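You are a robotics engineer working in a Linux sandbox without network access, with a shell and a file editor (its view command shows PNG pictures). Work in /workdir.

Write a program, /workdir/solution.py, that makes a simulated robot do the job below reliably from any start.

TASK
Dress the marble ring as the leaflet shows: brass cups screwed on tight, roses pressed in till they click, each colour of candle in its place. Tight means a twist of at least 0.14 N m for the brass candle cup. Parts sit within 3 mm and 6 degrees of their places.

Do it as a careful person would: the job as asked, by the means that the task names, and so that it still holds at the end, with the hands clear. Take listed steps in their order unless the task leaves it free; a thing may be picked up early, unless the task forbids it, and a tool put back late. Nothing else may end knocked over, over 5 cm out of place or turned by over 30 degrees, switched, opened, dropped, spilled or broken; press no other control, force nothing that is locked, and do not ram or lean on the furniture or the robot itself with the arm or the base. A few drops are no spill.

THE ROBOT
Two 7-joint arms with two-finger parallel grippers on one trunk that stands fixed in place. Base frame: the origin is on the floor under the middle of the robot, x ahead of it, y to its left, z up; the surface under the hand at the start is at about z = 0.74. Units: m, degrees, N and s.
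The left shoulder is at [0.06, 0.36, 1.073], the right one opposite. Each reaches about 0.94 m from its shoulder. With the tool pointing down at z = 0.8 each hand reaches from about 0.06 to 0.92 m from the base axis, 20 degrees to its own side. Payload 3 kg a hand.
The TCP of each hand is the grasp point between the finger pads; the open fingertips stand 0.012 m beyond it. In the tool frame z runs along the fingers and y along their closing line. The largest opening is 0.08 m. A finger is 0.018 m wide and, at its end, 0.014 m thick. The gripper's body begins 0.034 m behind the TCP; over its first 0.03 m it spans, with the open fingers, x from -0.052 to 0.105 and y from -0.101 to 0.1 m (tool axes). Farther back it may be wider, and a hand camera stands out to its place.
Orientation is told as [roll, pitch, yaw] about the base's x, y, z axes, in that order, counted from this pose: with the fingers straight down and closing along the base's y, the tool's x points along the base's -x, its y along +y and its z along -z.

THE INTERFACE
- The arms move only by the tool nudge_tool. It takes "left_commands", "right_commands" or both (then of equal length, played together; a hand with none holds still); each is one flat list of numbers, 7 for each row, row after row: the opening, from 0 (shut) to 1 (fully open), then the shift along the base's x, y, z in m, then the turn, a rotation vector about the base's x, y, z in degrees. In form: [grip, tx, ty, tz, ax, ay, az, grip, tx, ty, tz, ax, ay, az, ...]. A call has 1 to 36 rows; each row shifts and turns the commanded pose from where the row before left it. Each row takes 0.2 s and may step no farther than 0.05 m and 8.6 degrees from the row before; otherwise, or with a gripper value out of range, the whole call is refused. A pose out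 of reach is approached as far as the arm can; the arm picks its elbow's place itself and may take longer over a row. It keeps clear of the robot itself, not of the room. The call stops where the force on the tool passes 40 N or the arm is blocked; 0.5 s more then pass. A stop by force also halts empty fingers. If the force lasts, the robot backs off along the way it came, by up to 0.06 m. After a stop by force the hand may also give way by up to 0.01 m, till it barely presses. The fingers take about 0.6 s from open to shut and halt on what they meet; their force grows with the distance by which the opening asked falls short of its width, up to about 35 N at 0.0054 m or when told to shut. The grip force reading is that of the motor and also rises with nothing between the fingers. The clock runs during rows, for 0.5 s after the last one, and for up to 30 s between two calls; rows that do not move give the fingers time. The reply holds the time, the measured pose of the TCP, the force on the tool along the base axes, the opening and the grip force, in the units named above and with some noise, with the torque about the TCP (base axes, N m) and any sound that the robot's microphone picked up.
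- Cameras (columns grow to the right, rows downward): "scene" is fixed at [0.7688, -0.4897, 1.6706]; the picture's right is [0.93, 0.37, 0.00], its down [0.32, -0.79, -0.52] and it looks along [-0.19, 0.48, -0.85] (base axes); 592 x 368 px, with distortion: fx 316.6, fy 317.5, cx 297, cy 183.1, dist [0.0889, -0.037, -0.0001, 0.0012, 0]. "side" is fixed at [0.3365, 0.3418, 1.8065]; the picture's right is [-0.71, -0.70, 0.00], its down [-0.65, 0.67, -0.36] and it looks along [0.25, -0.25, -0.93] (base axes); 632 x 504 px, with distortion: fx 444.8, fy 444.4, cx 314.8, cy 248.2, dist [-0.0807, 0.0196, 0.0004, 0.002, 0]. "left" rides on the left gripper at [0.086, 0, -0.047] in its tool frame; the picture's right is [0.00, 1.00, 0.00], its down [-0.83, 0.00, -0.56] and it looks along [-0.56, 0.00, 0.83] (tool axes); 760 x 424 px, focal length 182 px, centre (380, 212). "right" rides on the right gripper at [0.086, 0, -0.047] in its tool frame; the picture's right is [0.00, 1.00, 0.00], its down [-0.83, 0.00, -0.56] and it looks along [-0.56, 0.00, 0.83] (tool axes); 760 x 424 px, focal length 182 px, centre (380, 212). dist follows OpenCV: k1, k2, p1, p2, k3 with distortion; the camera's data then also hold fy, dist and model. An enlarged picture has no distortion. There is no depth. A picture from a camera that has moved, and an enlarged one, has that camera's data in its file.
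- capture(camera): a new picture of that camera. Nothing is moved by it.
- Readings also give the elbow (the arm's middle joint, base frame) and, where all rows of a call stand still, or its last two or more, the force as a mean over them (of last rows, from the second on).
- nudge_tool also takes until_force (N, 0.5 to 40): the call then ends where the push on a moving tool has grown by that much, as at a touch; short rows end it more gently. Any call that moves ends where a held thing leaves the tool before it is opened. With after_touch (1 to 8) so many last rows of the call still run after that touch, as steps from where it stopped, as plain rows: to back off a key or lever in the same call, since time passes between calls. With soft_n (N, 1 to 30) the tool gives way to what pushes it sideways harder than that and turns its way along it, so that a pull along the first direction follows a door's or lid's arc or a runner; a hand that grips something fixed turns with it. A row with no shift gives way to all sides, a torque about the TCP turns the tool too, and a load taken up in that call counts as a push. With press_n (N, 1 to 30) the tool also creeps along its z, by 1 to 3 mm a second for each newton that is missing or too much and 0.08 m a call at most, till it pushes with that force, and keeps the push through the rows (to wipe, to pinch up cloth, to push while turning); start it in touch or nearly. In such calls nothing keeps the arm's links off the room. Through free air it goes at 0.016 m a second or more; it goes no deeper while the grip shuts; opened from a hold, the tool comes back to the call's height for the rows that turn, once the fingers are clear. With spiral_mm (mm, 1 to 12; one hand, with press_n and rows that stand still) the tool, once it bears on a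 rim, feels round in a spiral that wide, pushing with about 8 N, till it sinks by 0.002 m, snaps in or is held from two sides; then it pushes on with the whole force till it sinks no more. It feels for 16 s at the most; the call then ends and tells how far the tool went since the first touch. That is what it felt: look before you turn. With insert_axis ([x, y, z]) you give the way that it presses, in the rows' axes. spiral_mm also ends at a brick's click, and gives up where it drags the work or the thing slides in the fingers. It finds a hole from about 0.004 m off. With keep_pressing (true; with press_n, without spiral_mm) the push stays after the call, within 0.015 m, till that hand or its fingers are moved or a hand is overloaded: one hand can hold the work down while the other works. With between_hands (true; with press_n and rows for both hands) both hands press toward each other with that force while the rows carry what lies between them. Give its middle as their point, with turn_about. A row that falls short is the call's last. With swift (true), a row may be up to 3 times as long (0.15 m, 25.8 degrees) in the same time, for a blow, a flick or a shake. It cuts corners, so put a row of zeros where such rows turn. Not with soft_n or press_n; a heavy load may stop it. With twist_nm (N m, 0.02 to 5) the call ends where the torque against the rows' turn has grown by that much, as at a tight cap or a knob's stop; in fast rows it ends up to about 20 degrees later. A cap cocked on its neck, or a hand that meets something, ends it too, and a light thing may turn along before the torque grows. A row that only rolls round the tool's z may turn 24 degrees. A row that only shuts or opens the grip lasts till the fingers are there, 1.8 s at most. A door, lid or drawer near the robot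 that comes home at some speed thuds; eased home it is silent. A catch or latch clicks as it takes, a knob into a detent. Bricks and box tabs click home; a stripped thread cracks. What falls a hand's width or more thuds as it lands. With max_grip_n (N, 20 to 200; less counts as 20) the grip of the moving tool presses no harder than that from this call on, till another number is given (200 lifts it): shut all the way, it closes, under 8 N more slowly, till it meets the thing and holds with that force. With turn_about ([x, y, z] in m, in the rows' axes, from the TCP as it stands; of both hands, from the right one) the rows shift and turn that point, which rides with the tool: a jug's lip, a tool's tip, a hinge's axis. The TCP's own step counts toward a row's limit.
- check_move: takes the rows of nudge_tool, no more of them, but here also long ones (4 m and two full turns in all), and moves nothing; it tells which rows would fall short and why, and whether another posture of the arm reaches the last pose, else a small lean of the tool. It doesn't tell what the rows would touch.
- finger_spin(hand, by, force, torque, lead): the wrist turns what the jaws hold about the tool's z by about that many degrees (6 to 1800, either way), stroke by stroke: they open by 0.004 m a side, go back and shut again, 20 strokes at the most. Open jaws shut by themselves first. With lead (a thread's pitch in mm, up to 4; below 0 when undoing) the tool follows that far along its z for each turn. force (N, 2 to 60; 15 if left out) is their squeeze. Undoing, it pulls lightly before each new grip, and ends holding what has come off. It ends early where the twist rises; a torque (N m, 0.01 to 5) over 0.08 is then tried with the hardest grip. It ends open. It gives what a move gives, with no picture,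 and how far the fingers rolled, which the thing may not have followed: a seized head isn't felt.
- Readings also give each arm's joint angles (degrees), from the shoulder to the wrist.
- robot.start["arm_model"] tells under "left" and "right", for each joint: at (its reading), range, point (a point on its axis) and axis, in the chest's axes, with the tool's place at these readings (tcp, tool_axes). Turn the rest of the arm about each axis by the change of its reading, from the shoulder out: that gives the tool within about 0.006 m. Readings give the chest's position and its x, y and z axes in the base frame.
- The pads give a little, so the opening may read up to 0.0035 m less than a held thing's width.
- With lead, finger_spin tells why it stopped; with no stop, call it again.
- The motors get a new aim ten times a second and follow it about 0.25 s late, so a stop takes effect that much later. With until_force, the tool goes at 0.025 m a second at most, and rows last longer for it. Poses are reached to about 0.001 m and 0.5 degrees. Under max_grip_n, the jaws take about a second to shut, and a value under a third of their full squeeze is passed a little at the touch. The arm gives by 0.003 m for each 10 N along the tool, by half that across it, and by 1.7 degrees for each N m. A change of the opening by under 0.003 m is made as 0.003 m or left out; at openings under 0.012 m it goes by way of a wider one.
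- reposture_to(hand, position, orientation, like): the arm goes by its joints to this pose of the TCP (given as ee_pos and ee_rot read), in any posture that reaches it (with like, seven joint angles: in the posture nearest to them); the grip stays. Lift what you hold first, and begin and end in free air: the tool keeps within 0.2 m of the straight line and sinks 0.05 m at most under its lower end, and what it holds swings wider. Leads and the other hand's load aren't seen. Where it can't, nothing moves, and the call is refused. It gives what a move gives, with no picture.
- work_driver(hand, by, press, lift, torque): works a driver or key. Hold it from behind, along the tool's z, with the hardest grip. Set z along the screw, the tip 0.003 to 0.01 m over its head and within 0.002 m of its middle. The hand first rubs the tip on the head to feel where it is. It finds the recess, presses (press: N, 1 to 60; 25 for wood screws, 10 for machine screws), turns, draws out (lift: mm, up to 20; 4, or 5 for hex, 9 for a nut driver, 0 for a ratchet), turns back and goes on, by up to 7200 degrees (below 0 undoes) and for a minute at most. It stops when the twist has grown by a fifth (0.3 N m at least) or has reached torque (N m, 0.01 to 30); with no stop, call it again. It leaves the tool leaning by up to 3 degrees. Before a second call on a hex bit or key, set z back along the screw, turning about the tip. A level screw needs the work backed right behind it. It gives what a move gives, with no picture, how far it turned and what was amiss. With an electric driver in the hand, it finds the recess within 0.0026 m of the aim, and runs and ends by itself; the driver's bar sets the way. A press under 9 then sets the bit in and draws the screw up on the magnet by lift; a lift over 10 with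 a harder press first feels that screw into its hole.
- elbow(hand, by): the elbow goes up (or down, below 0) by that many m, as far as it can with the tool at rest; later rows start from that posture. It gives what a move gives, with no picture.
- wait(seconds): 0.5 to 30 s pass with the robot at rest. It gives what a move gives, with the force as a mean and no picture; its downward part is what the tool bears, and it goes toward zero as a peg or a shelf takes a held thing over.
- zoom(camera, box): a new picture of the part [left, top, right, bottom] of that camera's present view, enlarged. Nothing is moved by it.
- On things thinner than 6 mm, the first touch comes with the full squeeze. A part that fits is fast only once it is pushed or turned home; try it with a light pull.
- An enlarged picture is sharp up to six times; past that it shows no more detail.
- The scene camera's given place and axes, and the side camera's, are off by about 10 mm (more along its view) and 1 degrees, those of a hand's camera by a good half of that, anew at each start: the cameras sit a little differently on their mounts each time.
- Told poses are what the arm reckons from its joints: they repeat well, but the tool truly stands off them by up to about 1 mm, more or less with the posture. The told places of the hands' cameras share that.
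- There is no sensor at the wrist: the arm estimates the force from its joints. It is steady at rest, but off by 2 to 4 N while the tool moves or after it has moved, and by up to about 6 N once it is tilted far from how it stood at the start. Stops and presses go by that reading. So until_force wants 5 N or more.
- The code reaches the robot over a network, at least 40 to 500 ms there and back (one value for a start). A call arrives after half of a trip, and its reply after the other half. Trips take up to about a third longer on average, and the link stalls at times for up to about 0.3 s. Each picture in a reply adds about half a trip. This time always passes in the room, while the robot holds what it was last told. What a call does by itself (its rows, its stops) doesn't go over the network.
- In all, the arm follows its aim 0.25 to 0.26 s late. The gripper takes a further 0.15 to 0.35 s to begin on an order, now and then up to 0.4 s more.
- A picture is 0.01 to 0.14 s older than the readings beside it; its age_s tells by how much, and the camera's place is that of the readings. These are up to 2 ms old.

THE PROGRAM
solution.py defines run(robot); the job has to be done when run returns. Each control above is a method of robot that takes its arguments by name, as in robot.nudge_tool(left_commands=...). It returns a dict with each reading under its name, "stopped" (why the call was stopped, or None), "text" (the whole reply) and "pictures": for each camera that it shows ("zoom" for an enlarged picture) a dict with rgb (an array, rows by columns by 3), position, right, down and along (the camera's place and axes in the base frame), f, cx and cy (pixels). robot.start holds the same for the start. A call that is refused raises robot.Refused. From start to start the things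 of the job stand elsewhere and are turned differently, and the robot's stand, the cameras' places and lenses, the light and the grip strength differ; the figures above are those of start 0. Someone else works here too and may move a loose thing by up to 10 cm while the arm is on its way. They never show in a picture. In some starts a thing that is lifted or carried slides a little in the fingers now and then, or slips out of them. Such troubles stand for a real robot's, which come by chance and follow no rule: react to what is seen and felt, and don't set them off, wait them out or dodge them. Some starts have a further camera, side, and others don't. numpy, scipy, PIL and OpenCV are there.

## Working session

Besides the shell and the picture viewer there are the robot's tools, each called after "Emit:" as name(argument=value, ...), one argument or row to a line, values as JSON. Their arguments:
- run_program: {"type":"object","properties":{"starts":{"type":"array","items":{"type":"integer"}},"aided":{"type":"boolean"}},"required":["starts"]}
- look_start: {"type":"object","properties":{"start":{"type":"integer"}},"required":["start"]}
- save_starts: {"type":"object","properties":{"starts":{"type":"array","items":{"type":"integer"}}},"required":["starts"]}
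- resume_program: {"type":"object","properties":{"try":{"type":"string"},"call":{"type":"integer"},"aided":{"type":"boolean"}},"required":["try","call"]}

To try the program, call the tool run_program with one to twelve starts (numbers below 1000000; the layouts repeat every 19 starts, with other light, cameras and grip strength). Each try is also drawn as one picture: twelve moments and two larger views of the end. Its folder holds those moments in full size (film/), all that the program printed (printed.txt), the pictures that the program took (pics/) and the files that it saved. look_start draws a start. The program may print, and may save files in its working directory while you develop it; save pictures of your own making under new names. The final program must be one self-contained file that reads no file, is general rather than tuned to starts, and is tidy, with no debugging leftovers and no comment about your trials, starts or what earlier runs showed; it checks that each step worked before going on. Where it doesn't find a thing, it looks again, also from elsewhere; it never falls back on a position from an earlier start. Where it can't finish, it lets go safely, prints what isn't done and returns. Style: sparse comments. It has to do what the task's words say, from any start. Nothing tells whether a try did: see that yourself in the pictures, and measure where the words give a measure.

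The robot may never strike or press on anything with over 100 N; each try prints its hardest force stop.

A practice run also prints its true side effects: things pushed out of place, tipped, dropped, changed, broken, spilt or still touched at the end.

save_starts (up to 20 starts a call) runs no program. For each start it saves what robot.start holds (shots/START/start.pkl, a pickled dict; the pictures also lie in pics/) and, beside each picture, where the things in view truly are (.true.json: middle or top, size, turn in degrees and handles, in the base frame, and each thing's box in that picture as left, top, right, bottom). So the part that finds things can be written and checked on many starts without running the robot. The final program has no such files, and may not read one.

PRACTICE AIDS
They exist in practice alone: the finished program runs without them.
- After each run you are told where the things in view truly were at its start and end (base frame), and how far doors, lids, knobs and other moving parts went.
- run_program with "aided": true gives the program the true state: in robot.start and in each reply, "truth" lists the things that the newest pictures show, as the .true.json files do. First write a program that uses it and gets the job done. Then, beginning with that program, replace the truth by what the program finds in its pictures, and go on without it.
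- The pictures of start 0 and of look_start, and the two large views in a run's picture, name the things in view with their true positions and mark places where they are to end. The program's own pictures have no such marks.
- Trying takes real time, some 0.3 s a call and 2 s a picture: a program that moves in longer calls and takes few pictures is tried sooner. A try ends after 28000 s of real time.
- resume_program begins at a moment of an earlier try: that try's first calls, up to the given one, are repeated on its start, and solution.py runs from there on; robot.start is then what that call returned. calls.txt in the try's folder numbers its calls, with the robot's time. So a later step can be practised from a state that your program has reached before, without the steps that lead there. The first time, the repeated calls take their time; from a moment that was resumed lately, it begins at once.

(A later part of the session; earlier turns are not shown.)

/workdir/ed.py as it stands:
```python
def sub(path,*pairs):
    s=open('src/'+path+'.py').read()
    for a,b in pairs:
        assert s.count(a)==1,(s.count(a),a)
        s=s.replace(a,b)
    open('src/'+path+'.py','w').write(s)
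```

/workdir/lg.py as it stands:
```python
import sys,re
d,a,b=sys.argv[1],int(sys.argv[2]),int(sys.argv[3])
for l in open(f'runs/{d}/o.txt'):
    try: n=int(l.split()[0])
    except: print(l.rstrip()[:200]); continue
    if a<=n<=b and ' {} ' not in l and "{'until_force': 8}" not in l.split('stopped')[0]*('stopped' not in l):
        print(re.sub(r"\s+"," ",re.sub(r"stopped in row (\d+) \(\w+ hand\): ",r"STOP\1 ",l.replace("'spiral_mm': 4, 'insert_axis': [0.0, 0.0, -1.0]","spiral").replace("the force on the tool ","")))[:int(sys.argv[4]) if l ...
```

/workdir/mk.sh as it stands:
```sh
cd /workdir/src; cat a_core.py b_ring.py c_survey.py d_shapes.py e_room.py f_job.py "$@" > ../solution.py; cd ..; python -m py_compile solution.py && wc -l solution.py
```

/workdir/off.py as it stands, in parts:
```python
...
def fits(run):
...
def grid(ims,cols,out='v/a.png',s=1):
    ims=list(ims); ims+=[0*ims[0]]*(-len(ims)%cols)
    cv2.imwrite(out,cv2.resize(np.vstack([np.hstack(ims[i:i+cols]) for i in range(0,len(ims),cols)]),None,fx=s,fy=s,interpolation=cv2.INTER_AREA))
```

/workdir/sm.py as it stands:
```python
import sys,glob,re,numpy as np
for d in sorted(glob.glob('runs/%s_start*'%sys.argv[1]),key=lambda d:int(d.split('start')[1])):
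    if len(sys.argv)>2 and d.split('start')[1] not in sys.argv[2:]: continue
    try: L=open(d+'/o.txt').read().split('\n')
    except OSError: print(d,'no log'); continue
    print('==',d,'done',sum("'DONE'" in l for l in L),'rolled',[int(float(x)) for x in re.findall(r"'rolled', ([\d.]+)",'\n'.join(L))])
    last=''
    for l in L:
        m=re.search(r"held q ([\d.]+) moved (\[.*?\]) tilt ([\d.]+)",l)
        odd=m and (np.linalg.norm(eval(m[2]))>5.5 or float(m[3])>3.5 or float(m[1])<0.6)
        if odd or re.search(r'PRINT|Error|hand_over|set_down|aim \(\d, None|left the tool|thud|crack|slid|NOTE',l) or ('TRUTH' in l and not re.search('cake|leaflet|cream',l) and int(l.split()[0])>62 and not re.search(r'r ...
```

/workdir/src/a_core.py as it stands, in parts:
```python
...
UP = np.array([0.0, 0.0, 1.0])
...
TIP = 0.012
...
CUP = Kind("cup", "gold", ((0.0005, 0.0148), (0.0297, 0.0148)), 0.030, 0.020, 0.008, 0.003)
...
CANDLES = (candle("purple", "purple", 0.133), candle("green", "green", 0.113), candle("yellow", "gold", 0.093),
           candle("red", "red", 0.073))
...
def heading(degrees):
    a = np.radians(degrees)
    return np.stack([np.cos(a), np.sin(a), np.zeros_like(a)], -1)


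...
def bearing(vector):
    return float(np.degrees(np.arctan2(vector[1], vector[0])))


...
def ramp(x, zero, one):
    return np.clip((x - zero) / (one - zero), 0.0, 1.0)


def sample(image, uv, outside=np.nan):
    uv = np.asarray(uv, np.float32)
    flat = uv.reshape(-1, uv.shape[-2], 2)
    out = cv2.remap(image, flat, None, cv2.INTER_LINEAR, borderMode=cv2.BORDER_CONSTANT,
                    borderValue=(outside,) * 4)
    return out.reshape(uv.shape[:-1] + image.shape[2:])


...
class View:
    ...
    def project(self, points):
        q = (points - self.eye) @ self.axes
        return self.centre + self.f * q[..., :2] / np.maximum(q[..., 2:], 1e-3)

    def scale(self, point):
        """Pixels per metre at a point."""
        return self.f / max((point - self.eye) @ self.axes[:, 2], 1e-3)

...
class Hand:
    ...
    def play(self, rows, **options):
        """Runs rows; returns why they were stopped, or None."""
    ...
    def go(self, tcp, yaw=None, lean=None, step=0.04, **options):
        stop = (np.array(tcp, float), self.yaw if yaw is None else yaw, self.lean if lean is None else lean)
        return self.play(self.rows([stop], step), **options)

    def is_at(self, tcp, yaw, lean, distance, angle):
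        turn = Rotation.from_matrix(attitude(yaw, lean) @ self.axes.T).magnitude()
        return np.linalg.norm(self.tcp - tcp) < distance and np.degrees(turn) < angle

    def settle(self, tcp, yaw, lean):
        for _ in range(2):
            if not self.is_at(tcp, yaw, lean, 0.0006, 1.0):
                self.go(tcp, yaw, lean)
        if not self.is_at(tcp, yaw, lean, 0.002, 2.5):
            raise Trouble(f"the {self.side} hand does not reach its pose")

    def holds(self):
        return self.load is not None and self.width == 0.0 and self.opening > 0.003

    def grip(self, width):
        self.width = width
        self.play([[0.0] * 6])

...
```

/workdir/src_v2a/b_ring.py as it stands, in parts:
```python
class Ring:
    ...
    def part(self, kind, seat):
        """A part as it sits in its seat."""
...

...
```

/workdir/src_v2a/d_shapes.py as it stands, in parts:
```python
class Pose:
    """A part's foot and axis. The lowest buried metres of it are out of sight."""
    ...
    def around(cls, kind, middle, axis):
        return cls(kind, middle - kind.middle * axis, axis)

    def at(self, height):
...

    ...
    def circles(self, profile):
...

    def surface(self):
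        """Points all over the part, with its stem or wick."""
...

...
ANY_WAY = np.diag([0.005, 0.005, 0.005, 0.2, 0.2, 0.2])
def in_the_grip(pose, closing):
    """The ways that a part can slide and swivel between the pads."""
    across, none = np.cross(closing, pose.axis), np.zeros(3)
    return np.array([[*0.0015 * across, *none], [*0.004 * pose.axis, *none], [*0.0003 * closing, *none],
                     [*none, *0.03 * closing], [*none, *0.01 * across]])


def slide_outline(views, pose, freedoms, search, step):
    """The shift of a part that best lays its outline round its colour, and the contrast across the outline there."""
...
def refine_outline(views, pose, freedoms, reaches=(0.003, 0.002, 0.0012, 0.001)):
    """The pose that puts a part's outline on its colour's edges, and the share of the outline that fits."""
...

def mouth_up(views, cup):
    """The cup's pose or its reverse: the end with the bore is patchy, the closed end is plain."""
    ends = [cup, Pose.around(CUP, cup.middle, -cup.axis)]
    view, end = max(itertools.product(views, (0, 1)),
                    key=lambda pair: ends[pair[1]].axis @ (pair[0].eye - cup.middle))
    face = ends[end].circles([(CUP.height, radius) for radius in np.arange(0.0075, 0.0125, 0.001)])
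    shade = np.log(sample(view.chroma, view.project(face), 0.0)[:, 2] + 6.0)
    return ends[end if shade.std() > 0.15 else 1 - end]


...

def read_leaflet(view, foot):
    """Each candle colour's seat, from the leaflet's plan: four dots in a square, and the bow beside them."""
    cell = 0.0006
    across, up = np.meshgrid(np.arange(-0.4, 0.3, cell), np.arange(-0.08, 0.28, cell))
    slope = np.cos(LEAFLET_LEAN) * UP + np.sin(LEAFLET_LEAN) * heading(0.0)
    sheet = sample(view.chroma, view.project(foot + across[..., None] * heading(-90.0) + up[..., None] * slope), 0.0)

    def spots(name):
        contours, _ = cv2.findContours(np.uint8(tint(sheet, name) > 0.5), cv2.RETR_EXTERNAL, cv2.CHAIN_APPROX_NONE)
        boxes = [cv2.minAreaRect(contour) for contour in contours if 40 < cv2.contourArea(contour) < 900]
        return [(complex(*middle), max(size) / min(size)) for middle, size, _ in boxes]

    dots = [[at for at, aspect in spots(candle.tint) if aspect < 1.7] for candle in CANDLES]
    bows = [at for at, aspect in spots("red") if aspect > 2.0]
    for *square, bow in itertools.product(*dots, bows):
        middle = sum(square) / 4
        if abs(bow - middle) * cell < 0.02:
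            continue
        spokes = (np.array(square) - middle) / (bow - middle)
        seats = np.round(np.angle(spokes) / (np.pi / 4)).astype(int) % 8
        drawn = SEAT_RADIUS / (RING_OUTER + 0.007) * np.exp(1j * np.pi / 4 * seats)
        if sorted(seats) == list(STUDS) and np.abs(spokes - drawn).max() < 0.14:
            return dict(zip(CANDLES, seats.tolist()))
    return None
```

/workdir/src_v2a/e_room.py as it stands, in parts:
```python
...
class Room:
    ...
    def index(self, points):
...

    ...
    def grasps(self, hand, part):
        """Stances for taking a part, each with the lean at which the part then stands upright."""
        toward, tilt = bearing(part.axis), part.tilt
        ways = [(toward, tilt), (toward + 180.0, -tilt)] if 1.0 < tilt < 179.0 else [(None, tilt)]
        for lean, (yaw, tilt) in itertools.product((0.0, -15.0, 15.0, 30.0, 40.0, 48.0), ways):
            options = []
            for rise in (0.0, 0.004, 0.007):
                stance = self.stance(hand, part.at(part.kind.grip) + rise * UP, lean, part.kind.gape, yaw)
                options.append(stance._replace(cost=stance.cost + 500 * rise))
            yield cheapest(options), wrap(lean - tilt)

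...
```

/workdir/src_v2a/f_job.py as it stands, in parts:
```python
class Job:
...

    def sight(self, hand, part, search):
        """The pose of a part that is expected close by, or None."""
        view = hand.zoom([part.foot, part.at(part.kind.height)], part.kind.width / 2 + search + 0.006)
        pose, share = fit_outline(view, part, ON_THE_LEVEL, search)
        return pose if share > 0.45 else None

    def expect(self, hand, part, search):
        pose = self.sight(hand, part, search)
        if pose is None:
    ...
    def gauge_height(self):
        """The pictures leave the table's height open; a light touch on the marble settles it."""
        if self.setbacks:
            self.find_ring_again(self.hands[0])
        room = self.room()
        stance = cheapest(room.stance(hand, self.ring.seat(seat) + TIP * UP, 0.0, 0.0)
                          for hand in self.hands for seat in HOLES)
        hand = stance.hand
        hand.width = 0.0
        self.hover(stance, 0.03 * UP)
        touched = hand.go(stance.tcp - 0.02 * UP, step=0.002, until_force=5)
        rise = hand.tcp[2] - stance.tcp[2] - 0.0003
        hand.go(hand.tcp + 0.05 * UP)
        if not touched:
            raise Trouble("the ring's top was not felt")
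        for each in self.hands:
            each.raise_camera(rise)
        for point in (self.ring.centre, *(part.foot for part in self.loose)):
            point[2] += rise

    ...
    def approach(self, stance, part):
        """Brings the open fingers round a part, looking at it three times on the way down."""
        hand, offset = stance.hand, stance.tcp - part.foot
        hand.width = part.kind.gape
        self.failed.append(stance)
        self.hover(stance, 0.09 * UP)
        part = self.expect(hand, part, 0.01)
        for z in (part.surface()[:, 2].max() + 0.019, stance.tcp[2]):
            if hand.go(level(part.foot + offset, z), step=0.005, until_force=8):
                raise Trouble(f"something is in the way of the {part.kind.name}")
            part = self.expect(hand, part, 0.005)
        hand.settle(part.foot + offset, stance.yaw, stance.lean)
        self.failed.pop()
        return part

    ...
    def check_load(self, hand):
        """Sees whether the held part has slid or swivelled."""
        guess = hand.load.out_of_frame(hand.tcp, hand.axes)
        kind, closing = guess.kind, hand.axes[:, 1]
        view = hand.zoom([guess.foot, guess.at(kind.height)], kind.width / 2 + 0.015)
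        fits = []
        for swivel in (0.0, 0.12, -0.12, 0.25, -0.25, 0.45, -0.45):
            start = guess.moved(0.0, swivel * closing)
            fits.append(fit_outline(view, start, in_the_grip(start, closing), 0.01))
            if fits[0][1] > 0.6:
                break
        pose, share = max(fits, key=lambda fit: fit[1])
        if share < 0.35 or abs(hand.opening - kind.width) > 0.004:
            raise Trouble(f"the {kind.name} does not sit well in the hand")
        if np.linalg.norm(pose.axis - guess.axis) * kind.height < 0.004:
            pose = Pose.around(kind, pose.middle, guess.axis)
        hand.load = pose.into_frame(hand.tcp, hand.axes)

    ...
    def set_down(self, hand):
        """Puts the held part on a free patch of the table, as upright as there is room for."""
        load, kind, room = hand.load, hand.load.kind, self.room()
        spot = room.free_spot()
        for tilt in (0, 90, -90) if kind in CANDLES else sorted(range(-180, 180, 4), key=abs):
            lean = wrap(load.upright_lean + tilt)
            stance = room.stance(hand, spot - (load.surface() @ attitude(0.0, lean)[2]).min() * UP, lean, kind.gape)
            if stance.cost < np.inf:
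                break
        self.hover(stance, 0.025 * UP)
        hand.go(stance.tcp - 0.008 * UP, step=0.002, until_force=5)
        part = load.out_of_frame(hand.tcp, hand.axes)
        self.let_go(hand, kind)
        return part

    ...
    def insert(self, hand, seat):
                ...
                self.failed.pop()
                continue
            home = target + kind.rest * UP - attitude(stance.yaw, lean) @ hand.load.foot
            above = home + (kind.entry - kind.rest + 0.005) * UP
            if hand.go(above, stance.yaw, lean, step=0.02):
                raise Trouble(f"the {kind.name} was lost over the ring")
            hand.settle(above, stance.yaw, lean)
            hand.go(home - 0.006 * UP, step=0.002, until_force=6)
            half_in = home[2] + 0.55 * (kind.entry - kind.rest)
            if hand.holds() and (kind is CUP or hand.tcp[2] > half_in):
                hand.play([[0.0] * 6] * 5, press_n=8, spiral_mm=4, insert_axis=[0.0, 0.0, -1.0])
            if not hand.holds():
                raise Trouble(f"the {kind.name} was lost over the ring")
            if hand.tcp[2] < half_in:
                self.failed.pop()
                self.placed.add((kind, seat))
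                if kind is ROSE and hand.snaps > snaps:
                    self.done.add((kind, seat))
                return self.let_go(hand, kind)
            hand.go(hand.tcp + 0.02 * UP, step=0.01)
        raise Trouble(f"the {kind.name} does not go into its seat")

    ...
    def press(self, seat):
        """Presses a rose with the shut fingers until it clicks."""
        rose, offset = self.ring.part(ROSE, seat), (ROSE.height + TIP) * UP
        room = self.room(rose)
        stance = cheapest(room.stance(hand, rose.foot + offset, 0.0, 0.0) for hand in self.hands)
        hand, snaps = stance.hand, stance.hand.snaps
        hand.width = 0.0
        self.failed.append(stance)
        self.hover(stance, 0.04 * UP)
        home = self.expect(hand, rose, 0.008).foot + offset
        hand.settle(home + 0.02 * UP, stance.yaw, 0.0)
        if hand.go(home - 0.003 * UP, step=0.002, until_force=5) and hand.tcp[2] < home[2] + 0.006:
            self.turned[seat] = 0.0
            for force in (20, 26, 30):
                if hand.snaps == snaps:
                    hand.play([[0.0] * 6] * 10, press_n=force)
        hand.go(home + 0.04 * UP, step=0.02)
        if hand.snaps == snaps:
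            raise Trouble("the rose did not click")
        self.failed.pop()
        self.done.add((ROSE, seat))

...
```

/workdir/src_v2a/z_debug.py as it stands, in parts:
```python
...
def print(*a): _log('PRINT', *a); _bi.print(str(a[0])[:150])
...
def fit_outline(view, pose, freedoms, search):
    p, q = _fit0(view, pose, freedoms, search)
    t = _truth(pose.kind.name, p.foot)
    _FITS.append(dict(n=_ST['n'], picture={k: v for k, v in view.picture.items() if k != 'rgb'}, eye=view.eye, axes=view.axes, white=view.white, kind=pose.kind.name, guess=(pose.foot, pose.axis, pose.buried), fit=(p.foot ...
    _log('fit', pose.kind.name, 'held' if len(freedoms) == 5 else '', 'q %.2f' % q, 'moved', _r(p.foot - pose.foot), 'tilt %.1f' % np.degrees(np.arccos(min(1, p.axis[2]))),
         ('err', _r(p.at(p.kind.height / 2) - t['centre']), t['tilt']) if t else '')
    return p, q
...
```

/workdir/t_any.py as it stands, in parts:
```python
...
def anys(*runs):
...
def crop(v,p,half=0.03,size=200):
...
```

View /workdir/v/a.png

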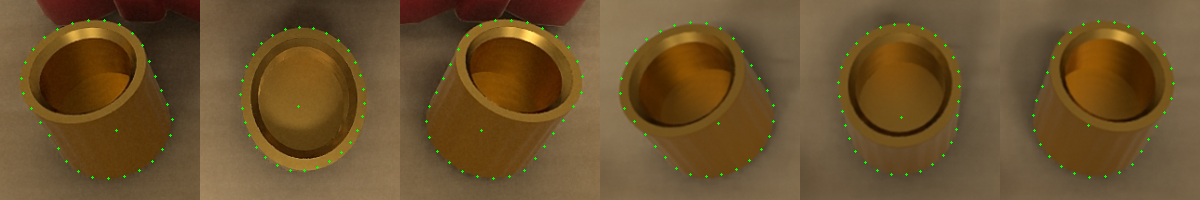

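```bash
cd /workdir; python - <<'E'
exec(open('ed.py').read())
s=open('src/d_shapes.py').read()
a=s.index('def mouth_up'); b=s.index('def read_leaflet')
s=s[:a]+'''def right_way_up(views, pose):
    """From -1 to 1: how well the pictures bear out that a part's top is patterned and its foot is plain."""
    ends = [height for height, radius in pose.kind.profile if radius > 0.45 * pose.kind.width]
    votes, weights = [], []
    for view, (height, sign) in itertools.product(views, ((ends[0], -1.0), (ends[-1], 1.0))):
        sight = view.eye - pose.middle
        face = pose.circles([(height, radius) for radius in np.arange(0.007, 0.0131, 0.0005)])
        shade = np.log(sample(view.chroma, view.project(face), 0.0)[:, 2] + 6.0).reshape(-1, 36)
        votes.append(sign * (2.0 * ramp(np.median(shade.std(0)), 0.03, 0.09) - 1.0))
        weights.append(ramp(sign * pose.axis @ sight / np.linalg.norm(sight), 0.2, 0.7))
    return np.dot(votes, weights) / (sum(weights) + 0.2)


def fit_any_way(views, guess):
    """The pose of a part that may stand, lie or lean, and the share of its outline that fits."""
    kind = guess.kind
    count = int(100 * (kind.height / 0.03) ** 2)
    rise = np.linspace(-1.0, 1.0, count)[:, None]
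    axes = rise * UP + np.sqrt(1.0 - rise ** 2) * heading(137.508 * np.arange(count))
    poses = [Pose.around(kind, guess.middle, axis) for axis in axes
             if kind not in CANDLES or abs(axis @ guess.axis) > 0.96]

    def merit(fit):
        return fit[1] + (0.0 if kind in CANDLES else 0.15 * right_way_up(views, fit[0]))

    tries = sorted((slide_outline(views, pose, ANY_WAY[:3], 0.015, 0.003) for pose in [guess] + poses), key=merit)
    pose, share = max((refine_outline(views, pose, ANY_WAY, (0.005, 0.003, 0.002, 0.0012, 0.001))
                       for pose, _ in tries[-12:]), key=merit)
    if abs(pose.axis[2]) > 0.978:
        axis = np.sign(pose.axis[2]) * UP
        pose = Pose(kind, pose.at(kind.grip) - kind.grip * axis, axis, pose.buried)
    return pose, share


'''+s[b:]
open('src/d_shapes.py','w').write(s)
E
cat > t_any2.py <<'E'
exec(open('/workdir/t_any.py').read().split("if __name__")[0])
import time
ims=[]
for f in anys(*sys.argv[2:]):
    if sys.argv[1] not in f['kind'] and sys.argv[1]!='all': continue
    t=f['truth']; t0=time.time(); p,q=fit_any_way(f['V'],Pose(f['K'],*f['guess']))
    st=[]
    if f['K'] not in CANDLES:
        ends=[h for h,r in p.kind.profile if r>0.45*p.kind.width]
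        for v in f['V']:
            for h,sg in((ends[0],-1),(ends[-1],1)):
                s=v.eye-p.middle; c=sg*p.axis@s/np.linalg.norm(s)
                if c>0.2:
                    face=p.circles([(h,r) for r in np.arange(0.007,0.0131,0.0005)]); sh=np.log(sample(v.chroma,v.project(face),0.0)[:,2]+6).reshape(-1,36)
                    st.append('%s%.1f:%.3f'%('+' if sg>0 else '-',c,np.median(sh.std(0))))
    print(f['d'],f['n'],f['kind'][:6],'q%.2f'%q,'tilt',round(p.tilt),'to',round(bearing(p.axis)),'true',t and t['tilt'],'err',t and ((p.at(p.kind.height/2)-t['centre'])*1000).round(1),' '.join(st),'%.1fs'%(time.time()-t0))
    ims+=[crop(v,p,f['K'].height*0.85) for v in f['V']]
grid(ims,6)
E
python t_any2.py all '017*' '018*'
```

```text
017_start4 496 green  q0.86 tilt 0 to 0 true 0 err [0.  0.4 1.7]  1.2s
017_start4 599 purple q0.98 tilt 0 to 0 true 0 err [-0.1  0.3  0.8]  1.4s
018_start12 154 cup q0.97 tilt 0 to 0 true 0 err [-0.8 -0.6 -1.3] +0.8:0.172 +1.0:0.145 +0.8:0.188 1.8s
018_start16 368 rose q0.93 tilt 141 to 99 true 140 err [-1.4  1.2 -1.3] -0.8:0.013 -0.7:0.015 -0.3:0.019 2.0s
018_start16 484 rose q1.00 tilt 90 to 161 true 90 err [-1.   0.7 -1. ] +0.4:0.125 +0.5:0.246 2.1s
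018_start16 505 rose q0.99 tilt 49 to 87 true 50 err [ 0.   1.2 -0.8] +0.4:0.224 +0.7:0.321 +0.8:0.298 2.2s
018_start17 361 rose q0.99 tilt 0 to 0 true 0 err [-0.3  0.  -0.1] +0.8:0.272 +1.0:0.261 +0.8:0.256 2.2s
018_start18 282 cup q0.93 tilt 0 to 0 true 0 err [-0.6 -0.2 -1.3] +0.9:0.118 +1.0:0.162 +0.9:0.171 1.8s
018_start18 406 rose q1.00 tilt 49 to -135 true 50 err [-2.  -0.5  0.1] +1.0:0.260 +0.7:0.249 +0.6:0.244 2.1s
018_start18 471 rose q0.98 tilt 51 to -11 true 51 err [ 0.1 -0.6 -1. ] +0.3:0.199 +0.7:0.412 2.1s
018_start18 582 rose q0.98 tilt 180 to -180 true 180 err [-0.8 -0.3 -2. ] -0.9:0.010 -1.0:0.011 -0.9:0.014 2.1s
```

```bash
cd /workdir; grep -h "until_force': 5}" runs/018*/o.txt | sed 's/  */ /g' | cut -c1-150 | head -40
```

```text
 63 120 nudge r {'until_force': 5} [668.2, -61.3, 776.3] [0.2, 0.0, 1.4] F [-1.3, 1.9, -2.9] o 0.0 stopped in row 18 (right hand): the force on the to
297 829 nudge l {'until_force': 5} [588.2, 17.7, 799.9] [0.1, 0.0, 2.0] F [1.5, -0.5, 1.0] o 0.0 stopped in row 12 (left hand): the force on the tool 
324 876 nudge r {'until_force': 5} [509.6, -60.7, 799.6] [0.1, -0.3, -1.3] F [-1.0, -1.1, -0.9] o 0.0 stopped in row 12 (right hand): the force on the
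356 931 nudge r {'until_force': 5} [585.2, -140.0, 799.6] [0.1, 0.1, -17.2] F [-1.8, -0.4, -0.3] o 0.0 stopped in row 12 (right hand): the force on th
390 989 nudge r {'until_force': 5} [665.1, -63.1, 799.7] [-0.2, -0.1, -4.0] F [0.5, 0.6, -0.2] o 0.0 stopped in row 12 (right hand): the force on the 
 61 103 nudge r {'until_force': 5} [716.6, -61.0, 775.9] [0.2, 0.1, -0.3] F [2.6, -1.1, 1.9] o 0.0 stopped in row 17 (right hand): the force on the to
347 888 nudge l {'until_force': 5} [635.1, 14.0, 799.6] [0.2, 0.1, -0.8] F [0.9, -1.7, 0.0] o 0.0 stopped in row 12 (left hand): the force on the tool
374 932 nudge r {'until_force': 5} [555.4, -64.4, 799.4] [0.2, -0.1, -4.0] F [2.5, -0.2, 1.3] o 0.0 stopped in row 12 (right hand): the force on the t
403 972 nudge r {'until_force': 5} [711.6, -65.2, 799.3] [0.0, 0.1, -0.5] F [2.4, 2.1, -0.7] o 0.0 stopped in row 12 (right hand): the force on the to
433 1029 nudge r {'until_force': 5} [633.4, -143.6, 799.5] [0.1, 0.1, 26.2] F [1.3, 1.3, -0.3] o 0.0 stopped in row 11 (right hand): the force on the 
 61 100 nudge r {'until_force': 5} [718.0, -59.5, 776.4] [0.3, 0.1, -0.7] F [0.0, -0.5, 2.7] o 0.0 stopped in row 18 (right hand): the force on the to
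293 788 nudge l {'until_force': 5} [635.2, 17.1, 799.5] [0.0, -0.1, -0.4] F [0.2, 0.8, -0.8] o 0.0 stopped in row 11 (left hand): the force on the too
321 836 nudge r {'until_force': 5} [636.8, -137.3, 799.7] [-0.1, 0.2, -23.7] F [-0.1, -0.5, -0.2] o 0.0 stopped in row 12 (right hand): the force on t
352 884 nudge r {'until_force': 5} [558.1, -59.5, 799.9] [-0.2, 0.0, 1.1] F [0.2, -0.6, -0.4] o 0.0 stopped in row 13 (right hand): the force on the t
380 925 nudge r {'until_force': 5} [715.2, -57.8, 799.6] [-0.2, 0.0, 9.9] F [0.3, 1.0, 0.5] o 0.0 stopped in row 12 (right hand): the force on the too
 61 115 nudge r {'until_force': 5} [640.3, -30.9, 776.6] [0.2, 0.5, -0.7] F [-1.2, 0.9, -0.9] o 0.0 stopped in row 18 (right hand): the force on the t
298 859 nudge r {'until_force': 5} [637.2, -32.1, 799.7] [0.2, 0.2, -0.5] F [-1.0, 0.9, -0.6] o 0.0 stopped in row 12 (right hand): the force on the t
326 901 nudge r {'until_force': 5} [713.8, -109.5, 799.8] [-0.2, 0.0, 1.0] F [-1.6, 0.2, -1.6] o 0.0 stopped in row 11 (right hand): the force on the 
357 943 nudge r {'until_force': 5} [636.7, -187.8, 799.8] [-0.2, -0.1, -3.2] F [-1.7, 1.8, -2.1] o 0.0 stopped in row 12 (right hand): the force on th
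389 997 nudge r {'until_force': 5} [558.5, -108.8, 799.7] [0.1, 0.1, 1.9] F [-1.1, 1.1, 0.2] o 0.0 stopped in row 12 (right hand): the force on the to
 62 129 nudge l {'until_force': 5} [612.5, 39.5, 776.3] [-0.2, 0.0, -0.1] F [-1.2, 1.7, 0.2] o 0.0 stopped in row 16 (left hand): the force on the too
292 827 nudge l {'until_force': 5} [684.1, 118.3, 799.8] [0.2, -0.2, -1.1] F [-1.8, 0.7, -1.1] o 0.0 stopped in row 12 (left hand): the force on the t
321 874 nudge l {'until_force': 5} [604.5, 41.2, 799.5] [0.3, -0.1, -5.8] F [-1.8, 0.1, -0.3] o 0.0 stopped in row 12 (left hand): the force on the to
348 926 nudge r {'until_force': 5} [681.8, -38.0, 799.5] [0.1, 0.2, -7.5] F [1.0, 1.3, -0.7] o 0.0 stopped in row 12 (right hand): the force on the to
378 979 nudge l {'until_force': 5} [760.2, 38.8, 799.5] [0.1, 0.1, 0.4] F [-1.6, 0.8, -1.1] o 0.0 stopped in row 12 (left hand): the force on the tool
 62 123 nudge l {'until_force': 5} [690.0, 67.7, 776.6] [-0.3, 0.0, 0.1] F [1.0, 0.3, -0.6] o 0.0 stopped in row 18 (left hand): the force on the tool
395 1146 nudge l {'until_force': 5} [683.0, 70.3, 799.6] [-0.1, -0.1, 0.2] F [-0.6, 1.4, 0.3] o 0.0 stopped in row 12 (left hand): the force on the to
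427 1209 nudge r {'until_force': 5} [605.7, -7.9, 799.6] [-0.1, -0.1, 8.1] F [-0.6, -0.6, -0.5] o 0.0 stopped in row 12 (right hand): the force on the
459 1266 nudge r {'until_force': 5} [685.1, -86.5, 799.6] [0.1, 0.1, -31.1] F [0.1, -2.6, 0.1] o 0.0 stopped in row 11 (right hand): the force on the 
476 1303 nudge l {'until_force': 5} [435.5, 0.2, 761.8] [0.3, 52.6, -18.5] F [-1.9, -2.5, 4.1] o 0.029 stopped in row 14 (left hand): the force on the
497 1345 nudge r {'until_force': 5} [436.0, -0.4, 758.1] [-0.6, -25.2, 89.0] F [-1.8, -1.1, 2.0] o 0.029 stopped in row 15 (right hand): the force on 
534 1412 nudge r {'until_force': 5} [761.1, -8.0, 799.2] [0.0, -0.3, 1.8] F [-1.9, -4.1, 0.6] o 0.0 stopped in row 11 (right hand): the force on the t
 60 122 nudge l {'until_force': 5} [612.6, 40.2, 776.1] [0.0, 0.4, -0.1] F [0.5, -0.1, 1.3] o 0.0 stopped in row 18 (left hand): the force on the tool
296 883 nudge l {'until_force': 5} [688.1, 118.8, 799.6] [-0.1, -0.3, -1.5] F [-0.1, -0.5, 1.9] o 0.0 stopped in row 11 (left hand): the force on the 
323 926 nudge l {'until_force': 5} [609.7, 40.0, 813.6] [-0.1, -0.2, -0.1] F [1.3, -1.7, 1.3] o 0.0 stopped in row 4 (left hand): the force on the too
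386 1045 nudge l {'until_force': 5} [608.5, 39.5, 799.7] [0.1, -0.2, -80.4] F [-0.8, -1.0, 1.3] o 0.0 stopped in row 11 (left hand): the force on the 
416 1099 nudge r {'until_force': 5} [687.8, -38.0, 799.4] [0.0, 0.0, 2.1] F [2.1, 1.2, 0.0] o 0.0 stopped in row 12 (right hand): the force on the too
447 1157 nudge l {'until_force': 5} [765.2, 40.9, 799.8] [-0.2, -0.3, 5.6] F [-0.9, -2.1, 0.2] o 0.0 stopped in row 12 (left hand): the force on the t
 59 104 nudge r {'until_force': 5} [668.6, -60.5, 776.5] [0.2, 0.0, 1.0] F [1.1, 0.0, 1.0] o 0.0 stopped in row 17 (right hand): the force on the tool
433 1097 nudge l {'until_force': 5} [585.9, 8.3, 805.9] [-0.2, -0.2, 1.5] F [-0.6, 0.1, -0.5] o 0.0 stopped in row 9 (left hand): the force on the too
```

```bash
cd /workdir; python - <<'E'
exec(open('ed.py').read())
sub('a_core',("""    def is_at(self""","""    def touch(self, goal):
        \"\"\"Feels its way towards goal; returns whether it was stopped twice at the same height.\"\"\"
        felt = np.inf
        for _ in range(5):
            if not self.go(goal, step=0.002, until_force=5):
                return False
            if abs(self.tcp[2] - felt) < 0.001:
                return True
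            felt = self.tcp[2]
        return False

    def is_at(self"""))
sub('d_shapes',("""    return np.array([[*0.0015 * across, *none], [*0.004 * pose.axis, *none], [*0.0003 * closing, *none],
                     [*none, *0.03 * closing], [*none, *0.01 * across]])""",
"""    return np.array([[*0.0015 * across, *none], [*0.004 * pose.axis, *none], [*0.0003 * closing, *none],
                     [*none, *0.03 * closing]])"""))
sub('e_room',("""        for lean, (yaw, tilt) in itertools.product((0.0, -15.0, 15.0, 30.0, 40.0, 48.0), ways):
            options = []
            for rise in (0.0, 0.004, 0.007):
                stance = self.stance(hand, part.at(part.kind.grip) + rise * UP, lean, part.kind.gape, yaw)""",
"""        grip = part.at(part.kind.grip)
        grip[2] = max(grip[2], part.surface()[:, 2].min() + TIP + 0.003)
        for lean, (yaw, tilt) in itertools.product((0.0, -15.0, 15.0, 30.0, 40.0, 48.0), ways):
            options = []
            for rise in (0.0, 0.004, 0.007):
                stance = self.stance(hand, grip + rise * UP, lean, part.kind.gape, yaw)"""))
sub('f_job',("""    def sight(self, hand, part, search):""","""    def sight(self, hand, part, search, least=0.45):"""),
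("""        return pose if share > 0.45 else None

    def expect(self, hand, part, search):
        pose = self.sight(hand, part, search)""","""        return pose if share > least else None

    def expect(self, hand, part, search, least=0.45):
        pose = self.sight(hand, part, search, least)"""),
("""touched = hand.go(stance.tcp - 0.02 * UP, step=0.002, until_force=5)""","""touched = hand.touch(stance.tcp - 0.02 * UP)"""),
("""        for z in (part.surface()[:, 2].max() + 0.019, stance.tcp[2]):""","""        for z, least in ((part.surface()[:, 2].max() + 0.019, 0.4), (stance.tcp[2], 0.3)):"""),
("""            part = self.expect(hand, part, 0.005)
""","""            part = self.expect(hand, part, 0.005, least)
"""),
("""        if np.linalg.norm(pose.axis - guess.axis) * kind.height < 0.004:
            pose = Pose.around(kind, pose.middle, guess.axis)
        hand.load""","""        if kind not in CANDLES and np.linalg.norm(pose.axis - guess.axis) < 0.16:
            slid = np.linalg.norm(view.project(pose.middle) - view.project(guess.middle)) / view.scale(guess.middle)
            pose = Pose.around(kind, pose.middle, guess.axis) if slid > 0.002 else guess
        hand.load"""),
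("""        hand.go(stance.tcp - 0.008 * UP, step=0.002, until_force=5)
""","""        hand.touch(stance.tcp - 0.008 * UP)
"""),
("""            half_in = home[2] + 0.55 * (kind.entry - kind.rest)
            if hand.holds() and (kind is CUP or hand.tcp[2] > half_in):""","""            seated = home[2] + (0.008 if kind in CANDLES else 0.003)
            if hand.holds() and (kind is CUP or hand.tcp[2] > seated):"""),
("if hand.tcp[2] < half_in:","if hand.tcp[2] < seated:"),
("""        hand.settle(home + 0.02 * UP, stance.yaw, 0.0)
        if hand.go(home - 0.003 * UP, step=0.002, until_force=5) and hand.tcp[2] < home[2] + 0.006:
""","""        hand.settle(home + 0.016 * UP, stance.yaw, 0.0)
        hand.play([[0.0] * 6] * 10, press_n=6)
        if abs(hand.tcp[2] - home[2]) < 0.005:
"""))
s=open('src/z_debug.py').read().replace("len(freedoms) == 5","len(freedoms) == 4"); open('src/z_debug.py','w').write(s)
E
grep -h -B1 -A3 "'press_n': 20" runs/018_start13/o.txt | sed 's/  */ /g' | cut -c1-190 | head -12; grep -h "'until_force': 6" runs/018*/o.txt | sed 's/  */ /g' | awk '{print $9}' | sort -n | uniq -c | awk '{printf "%s:%s ",$2,$1}'
```

```text
293 788 nudge l {'until_force': 5} [635.2, 17.1, 799.5] [0.0, -0.1, -0.4] F [0.2, 0.8, -0.8] o 0.0 stopped in row 11 (left hand): the force on the tool changed by as muc 
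294 791 nudge l {'press_n': 20} [636.2, 15.8, 798.4] [-0.3, 0.0, -0.3] F [-5.2, 3.8, 20.7] o 0.0 ['heard: snap']
295 792 press ('DONE', 6)
295 792 plan ('right c0.0 [436.0, -7.0, 767.0] yaw -2 lean 0 span 0', 'rose', 2)
297 800 hover right c0.0 [436.0, -7.0, 767.0] yaw -2 lean 0 span 0
--
321 836 nudge r {'until_force': 5} [636.8, -137.3, 799.7] [-0.1, 0.2, -23.7] F [-0.1, -0.5, -0.2] o 0.0 stopped in row 12 (right hand): the force on the tool changed by as mu 
322 838 nudge r {'press_n': 20} [637.7, -136.5, 798.5] [0.1, 0.0, -23.7] F [-4.9, -1.0, 18.6] o 0.0 ['heard: snap']
323 839 press ('DONE', 2)
323 839 plan ('left c0.2 [661.0, 356.0, 767.0] yaw -65 lean 0 span 0', 'rose', 0)
327 848 hover left c0.2 [661.0, 356.0, 767.0] yaw -65 lean 0 span 0
--
778.8]:1 779.0]:1 779.4]:2 779.5]:1 779.6]:2 779.8]:1 779.9]:2 780.0]:3 780.1]:2 780.2]:1 780.4]:1 780.5]:2 780.6]:1 780.7]:1 780.8]:1 783.5]:1 784.3]:1 785.6]:1 786.4]:2 786.7]:3 786.9]:3 787.1]:1 787.3]:1 787.4]:2 787.5]:2 787.7]:1 787.8]:2 787.9]:1 788.3]:1 788.4]:1 788.5]:1 788.8]:2 789.7]:1 789.8]:1 790.3]:1 790.7]:1 790.8]:2 790.9]:1 791.1]:2 791.2]:1 791.4]:3 791.5]:1 791.7]:1 791.8]:2 791.9]:2 792.0]:1 792.2]:3 792.3]:1 792.4]:1 822.0]:1 822.8]:1 823.8]:1 824.2]:1 824.3]:1 827.2]:1 830.2]:1 837.0]:1 842.0]:1 842.8]:1 842.9]:1 843.3]:1 843.4]:1 843.6]:1 843.7]:2 862.8]:2 862.9]:2 863.0]:1 863.1]:1 863.4]:1 870.9]:1 882.1]:1 882.8]:1 883.0]:1 883.1]:3 883.4]:1 883.6]:1 
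```

```bash
cd /workdir; cat > src/y_drop.py <<'E'


class _D(dict):
    pass
_DROPS = _D()
_runA = run
def run(robot):
    g = np.random.default_rng(int(abs(robot.start['left_ee_pos'][0] * 1e4 + robot.start['right_ee_pos'][1] * 1e6)) + 1)
    for key in ('cup', 'rose', 'candle'):
        _DROPS[key, int(g.integers(1, 5))] = (float(g.choice([0.0, 0.1, 0.4, 0.7, 1.0])), float(g.uniform(-10, 25)))
    _runA(robot)
E
sh mk.sh y_drop.py z_debug.py
```

```text
1463 solution.py
```

Emit:
run_program(
  starts=[18],
  aided=true,
)

```text
start 18: the program ran to its end; ended at 2889 s after 1477 calls; force stops 0; side effects: none; picture: runs/019_start18/film.png
truly, at the start (base frame, m): red dinner candle middle [0.766, -0.37, 0.776], turned 89.0 degrees; yellow dinner candle middle [0.668, -0.227, 0.796], turned -98.0 degrees; green dinner candle middle [0.645, -0.394, 0.806], turned -98.0 degrees; purple dinner candle middle [0.66, -0.283, 0.816], turned -98.0 degrees; brass candle cup middle [0.81, 0.228, 0.755], turned 180.0 degrees; brass candle cup middle [0.548, 0.198, 0.755], turned 19.0 degrees; brass candle cup middle [0.55, -0.287, 0.755], turned -71.0 degrees; brass candle cup middle [0.435, -0.185, 0.755], turned -133.0 degrees; pink wax rose middle [0.698, 0.102, 0.757], turned -40.0 degrees; pink wax rose middle [0.513, 0.366, 0.757], turned -28.0 degrees; pink wax rose middle [0.536, 0.128, 0.757], turned 125.0 degrees; pink wax rose middle [0.761, 0.276, 0.757], turned -95.0 degrees; marble ring middle [0.584, -0.06, 0.756], turned -90.0 degrees; rose rack middle [0.63, 0.2, 0.75], turned -90.0 degrees; yellow wax cake wedge middle [0.525, -0.565, 0.763], turned 110.0 degrees; cream centre candle middle [0.625, -0.56, 0.785], turned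 -90.0 degrees
truly, at the end (base frame, m): red dinner candle middle [0.53, -0.008, 0.813], turned 76.0 degrees; yellow dinner candle middle [0.64, -0.012, 0.823], turned -100.0 degrees; green dinner candle middle [0.638, -0.121, 0.833], turned -122.0 degrees; purple dinner candle middle [0.528, -0.119, 0.843], turned -143.0 degrees; brass candle cup middle [0.53, -0.009, 0.779], turned -167.0 degrees; brass candle cup middle [0.638, -0.122, 0.779], turned 14.0 degrees; brass candle cup middle [0.64, -0.011, 0.779], turned -69.0 degrees; brass candle cup middle [0.527, -0.119, 0.779], turned -130.0 degrees; pink wax rose middle [0.662, -0.067, 0.769], turned -134.0 degrees; pink wax rose middle [0.506, -0.063, 0.769], turned -111.0 degrees; pink wax rose middle [0.582, -0.143, 0.769], turned -52.0 degrees; pink wax rose middle [0.586, 0.013, 0.769], turned -77.0 degrees; yellow wax cake wedge middle [0.525, -0.565, 0.763], turned 110.0 degrees; pink wax cake wedge middle [0.52, -0.665, 0.763], turned 80.0 degrees; cream centre candle middle [0.625, -0.56, 0.785], turned -90.0 degrees; candle block middle [0.656, -0.31, 0.757], turned -98.0 degrees
Setback: forced drop.
Setback: forced drop.
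Setback: the rose did not click.
Setback: the rose did not click.
Setback: there is no room for the hand.
Setback: the left hand does not reach its pose.
Setback: the rose did not stay where it was put.
Setback: the rose did not stay where it was put.
Setback: the rose did not stay where it was put.
Setback: the left hand does not reach its pose.
Setback: the rose did not click.
Setback: the rose did not click.
Setback: forced drop.
Setback: no loose yellow candle is seen.
Setback: no loose yellow candle is seen.
Setback: no loose yellow candle is seen.
Setback: no loose yellow candle is seen.
Not done: 1 x yellow candle.
```

```bash
cd /workdir; python sm.py 019 | cut -c1-190
```

```text
== runs/019_start18 done 11 rolled [1100, 1076, 1076, 1098]
179  469 NOTE forced drop cup [546.0, 199.0, 850.0]
180  470 TRUTH brass candle cup [0.491, 0.157, 0.755] 0 19.0
181  471 PRINT Setback: forced drop.
218  540 NOTE any cup q 0.94 guess [491.0, 157.0, 755.0] tilt 0 fit tilt 0 to 0 ('err', [-0.6, 0.1, -0.3], 0)
338  907 fit rose held q 0.94 moved [3.8, -0.5, -1.0] tilt 3.6 ('err', [1.6, 0.4, -1.1], 2)
396  998 NOTE forced drop rose [554.0, 19.0, 857.0]
397  999 TRUTH pink wax rose [0.556, 0.019, 0.781] 14 124.0
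398 1001 PRINT Setback: forced drop.
434 1070 NOTE any rose q 0.86 guess [557.0, 19.0, 782.0] tilt 0 fit tilt 0 to 0 ('err', [2.7, 0.1, -2.0], 14)
451 1097 fit rose held q 0.87 moved [0.6, -2.7, 0.3] tilt 4.2 ('err', [-0.2, 3.2, -2.1], 15)
464 1132 PRINT Setback: the rose did not click.
499 1190 NOTE any rose q 0.96 guess [662.0, -74.0, 777.0] tilt 0 fit tilt 49 to 92 ('err', [0.2, 0.3, -1.0], 52)
514 1214 fit rose held q 0.69 moved [-9.4, 2.1, 1.0] tilt 13.3 ('err', [-5.6, 1.6, -1.0], 2)
535 1259 PRINT Setback: the rose did not click.
570 1320 NOTE any rose q 0.97 guess [584.0, -130.0, 777.0] tilt 0 fit tilt 48 to 148 ('err', [-0.1, 0.2, -1.3], 51)
580 1339 PRINT Setback: there is no room for the hand.
587 1356 set_down ([468.0, 140.0, 762.0], 4)
623 1420 NOTE any rose q 0.93 guess [491.0, 142.0, 763.0] tilt 0 fit tilt 95 to 4 ('err', [-0.9, -0.1, 0.5], 90)
635 1440 fit rose held q 0.94 moved [-0.0, -3.8, -1.7] tilt 3.6 ('err', [-0.9, -1.7, -1.7], 1)
664 1495 set_down ([471.0, 140.0, 762.0], 24)
670 1504 NOTE any rose q 0.82 guess [471.0, 140.0, 762.0] tilt 24 fit tilt 88 to -2 ('err', [-1.6, -0.2, 1.5], 90)
685 1531 set_down ([467.0, 140.0, 762.0], 16)
691 1539 NOTE any rose q 0.56 guess [467.0, 140.0, 762.0] tilt 16 fit tilt 146 to 175 ('err', [3.1, -0.5, 10.6], 90)
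694 1550 PRINT Setback: the left hand does not reach its pose.
729 1614 NOTE any rose q 0.92 guess [490.0, 140.0, 763.0] tilt 0 fit tilt 94 to 4 ('err', [-0.3, 0.6, -0.1], 90)
742 1640 set_down ([470.0, 139.0, 762.0], 24)
748 1646 NOTE any rose q 0.92 guess [470.0, 139.0, 762.0] tilt 24 fit tilt 87 to 1 ('err', [-0.8, 0.1, -0.1], 90)
766 1676 set_down ([471.0, 140.0, 762.0], 8)
772 1683 NOTE any rose q 0.10 guess [471.0, 140.0, 762.0] tilt 8 fit tilt 101 to -71 ('err', [-29.3, 0.4, 20.3], 180)
772 1683 PRINT Setback: the rose did not stay where it was put.
809 1749 NOTE any rose q 0.99 guess [516.0, 138.0, 763.0] tilt 0 fit tilt 180 to -180 ('err', [-1.3, 0.3, -2.5], 180)
827 1789 set_down ([477.0, 140.0, 755.0], 108)
833 1797 NOTE any rose q 0.91 guess [477.0, 140.0, 755.0] tilt 108 fit tilt 92 to 3 ('err', [-0.9, -0.6, -0.7], 90)
851 1827 set_down ([471.0, 140.0, 763.0], 12)
857 1835 NOTE any rose q 0.10 guess [471.0, 140.0, 763.0] tilt 12 fit tilt 122 to 76 ('err', [-28.7, -1.5, 20.8], 180)
857 1835 PRINT Setback: the rose did not stay where it was put.
892 1897 NOTE any rose q 0.99 guess [518.0, 139.0, 763.0] tilt 0 fit tilt 180 to -180 ('err', [-0.9, -0.3, -2.2], 180)
909 1931 set_down ([476.0, 140.0, 755.0], 108)
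915 1937 NOTE any rose q 0.89 guess [476.0, 140.0, 755.0] tilt 108 fit tilt 89 to 4 ('err', [-0.3, -0.1, 0.4], 90)
931 1965 set_down ([472.0, 141.0, 763.0], 9)
937 1971 NOTE any rose q 0.10 guess [472.0, 141.0, 763.0] tilt 9 fit tilt 133 to 100 ('err', [-27.1, -3.8, 26.1], 180)
937 1971 PRINT Setback: the rose did not stay where it was put.
974 2036 NOTE any rose q 0.97 guess [515.0, 158.0, 763.0] tilt 0 fit tilt 180 to -180 ('err', [-0.3, -0.2, -2.1], 180)
989 2068 set_down ([476.0, 140.0, 754.0], 108)
995 2075 NOTE any rose q 0.93 guess [476.0, 140.0, 754.0] tilt 108 fit tilt 93 to 1 ('err', [-0.2, 0.4, -0.4], 90)
1012 2105 set_down ([472.0, 141.0, 763.0], 12)
1018 2112 NOTE any rose q 0.53 guess [472.0, 141.0, 763.0] tilt 12 fit tilt 147 to 30 ('err', [-1.2, -1.0, 3.4], 90)
1035 2141 set_down ([470.0, 140.0, 754.0], 72)
1041 2148 NOTE any rose q 0.99 guess [470.0, 140.0, 754.0] tilt 72 fit tilt 49 to -61 ('err', [-0.1, -1.0, -0.9], 50)
1054 2172 PRINT Setback: the left hand does not reach its pose.
1061 2183 set_down ([469.0, 140.0, 763.0], 2)
1096 2245 NOTE any rose q 1.00 guess [467.0, 141.0, 763.0] tilt 0 fit tilt 0 to 0 ('err', [-1.2, -0.2, -0.2], 0)
1112 2274 fit rose held q 0.91 moved [-2.8, 0.9, -0.7] tilt 3.7 ('err', [-2.3, 0.7, -0.7], 0)
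1124 2292 PRINT Setback: the rose did not click.
1159 2354 NOTE any rose q 0.96 guess [582.0, -144.0, 763.0] tilt 0 fit tilt 0 to 0 ('err', [0.2, -1.1, 0.3], 0)
1172 2374 fit rose held q 0.90 moved [-3.4, 0.9, -1.7] tilt 4.0 ('err', [-2.1, -0.1, -1.7], 1)
1183 2389 PRINT Setback: the rose did not click.
1218 2453 NOTE any rose q 0.99 guess [582.0, -143.0, 771.0] tilt 0 fit tilt 0 to 0 ('err', [0.2, -0.5, 0.2], 0)
1235 2480 fit rose held q 0.93 moved [-4.1, 0.5, -1.0] tilt 4.9 ('err', [-4.1, 0.5, -1.6], 0)
1329 2615 NOTE forced drop candle [640.0, -10.0, 971.0]
1330 2616    nudge r {} [639.7, -10.7, 970.8] [0.2, 0.3, -22.5] F [1.7, -0.4, 1.8] o 0.0498   ['heard: thud']
1331 2618 PRINT Setback: forced drop.
1360 2668 PRINT Setback: no loose yellow candle is seen.
1389 2722 PRINT Setback: no loose yellow candle is seen.
1418 2777 PRINT Setback: no loose yellow candle is seen.
1447 2831 PRINT Setback: no loose yellow candle is seen.
1477 2889 PRINT Not done: 1 x yellow candle.
```

```bash
cd /workdir; python lg.py 019_start18 434 464 175; echo; python lg.py 019_start18 499 535 175
```

```text
434 1070 NOTE any rose q 0.86 guess [557.0, 19.0, 782.0] tilt 0 fit tilt 0 to 0 ('err', [2.7, 0.1, -2.0], 14) 
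434 1070 take_survey [('yell', [667.0, -228.0, 750.0], 0), ('rose', [697.0, 102.0, 740.0], 0), ('rose', [559.0, 19.0, 762.0], 0), ('red ', [765.0, -370.0, 740.0], 0), ('gree',
434 1070 plan ('right c6.3 [559.0, 19.0, 789.0] yaw 2 lean 0 span 0', 'rose', 4) 
438 1082 hover right c6.3 [559.0, 19.0, 789.0] yaw 2 lean 0 span 0 
439 1082 fit rose q 0.72 moved [0.6, -0.2, 0.0] tilt 0.0 ('err', [3.3, -0.1, -2.0], 14) 
441 1085 fit rose q 0.76 moved [2.0, 0.2, 0.0] tilt 0.0 ('err', [5.3, 0.1, -2.0], 14) 
443 1087 fit rose q 0.74 moved [-0.2, -0.6, 0.0] tilt 0.0 ('err', [5.1, -0.5, -2.0], 14) 
446 1091 pick ([0.2, 0.0, 26.6], 0.0294) 
449 1097 hover right c1.3 [661.0, -66.0, 780.0] yaw 96 lean 0 span 0 
450 1097 aim (4, [1.5, -1.2, 0.0]) 
451 1097 fit rose held q 0.87 moved [0.6, -2.7, 0.3] tilt 4.2 ('err', [-0.2, 3.2, -2.1], 15) 
453 1101 nudge r {'until_force': 6} [662.2, -67.1, 788.4] [0.1, 0.0, 96.1] F [-0.5, 0.8, 0.9] o 0.0294 STOP7 changed by as muc 
454 1118 nudge r {'press_n': 8, spiral} [660.1, -71.4, 780.2] [-0.3, 0.3, 96.6] F [1.2, -2.4, 8.1] o 0.0292 ['the right tool went since the first touch: [-0.0021, -0.0041, -0.
457 1122 insert 4 
459 1126 hover right c0.0 [661.0, -66.0, 798.0] yaw 1 lean 0 span 0 
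460 1126 fit rose q 0.57 moved [4.8, -9.0, 0.0] tilt 0.0 ('err', [3.5, 3.0, -6.9], 52) 
463 1131 nudge r {'press_n': 6} [665.9, -75.6, 806.2] [0.0, -0.3, 1.5] F [1.7, 0.8, 6.3] o 0.0 
464 1132 press TROUBLE the rose did not click 
464 1132 PRINT Setback: the rose did not click. 

499 1190 NOTE any rose q 0.96 guess [662.0, -74.0, 777.0] tilt 0 fit tilt 49 to 92 ('err', [0.2, 0.3, -1.0], 52) 
499 1190 take_survey [('yell', [667.0, -228.0, 750.0], 0), ('rose', [697.0, 102.0, 740.0], 0), ('rose', [663.0, -91.0, 764.0], 49), ('red ', [765.0, -370.0, 740.0], 0), ('gree
499 1190 plan ('right c9.5 [662.0, -70.0, 782.0] yaw 91 lean 30 span 0', 'rose', 2) 
502 1198 hover right c9.5 [662.0, -70.0, 782.0] yaw 91 lean 30 span 0 
503 1198 fit rose q 0.98 moved [-0.3, -0.5, 0.0] tilt 49.3 ('err', [-0.0, -0.2, -1.0], 52) 
505 1202 fit rose q 0.92 moved [-0.0, -0.1, 0.0] tilt 49.3 ('err', [-0.1, -0.3, -1.0], 52) 
507 1204 fit rose q 0.84 moved [0.1, -0.5, 0.0] tilt 49.3 ('err', [0.1, -0.7, -1.0], 52) 
509 1207 pick ([9.3, 0.0, 26.0], 0.0296) 
512 1214 hover right c2.4 [583.0, -143.0, 780.0] yaw 173 lean -20 span 0 
513 1214 aim (2, [-0.9, 0.0, 0.0]) 
514 1214 fit rose held q 0.69 moved [-9.4, 2.1, 1.0] tilt 13.3 ('err', [-5.6, 1.6, -1.0], 2) 
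517 1217 hover right c1.1 [583.0, -143.0, 780.0] yaw 173 lean -6 span 0 
518 1217 aim (2, [-0.9, -0.3, 0.0]) 
519 1217 fit rose held q 0.68 moved [-1.5, -0.1, 0.0] tilt 3.1 ('err', [-5.9, 1.7, -1.7], 15) 
523 1223 nudge r {'until_force': 6} [584.9, -145.7, 789.8] [0.0, -6.0, 172.8] F [-1.0, 0.7, 0.6] o 0.0296 STOP7 changed by as muc 
524 1240 nudge r {'press_n': 8, spiral} [581.0, -137.8, 779.7] [-0.1, -6.0, 172.4] F [-3.2, 1.4, 8.6] o 0.0292 ['the right tool went since the first touch: [-0.0041, 0.0077, -
527 1244 insert 2 
530 1253 hover right c0.2 [583.0, -143.0, 798.0] yaw -57 lean 0 span 0 
531 1253 fit rose q 0.54 moved [2.4, 8.3, 0.0] tilt 0.0 ('err', [-1.9, -2.0, -6.9], 51) 
534 1258 nudge r {'press_n': 6} [585.9, -134.4, 806.4] [0.5, 0.4, -57.6] F [-1.2, 1.8, 8.0] o 0.0 
535 1259 press TROUBLE the rose did not click 
535 1259 PRINT Setback: the rose did not click. 
```

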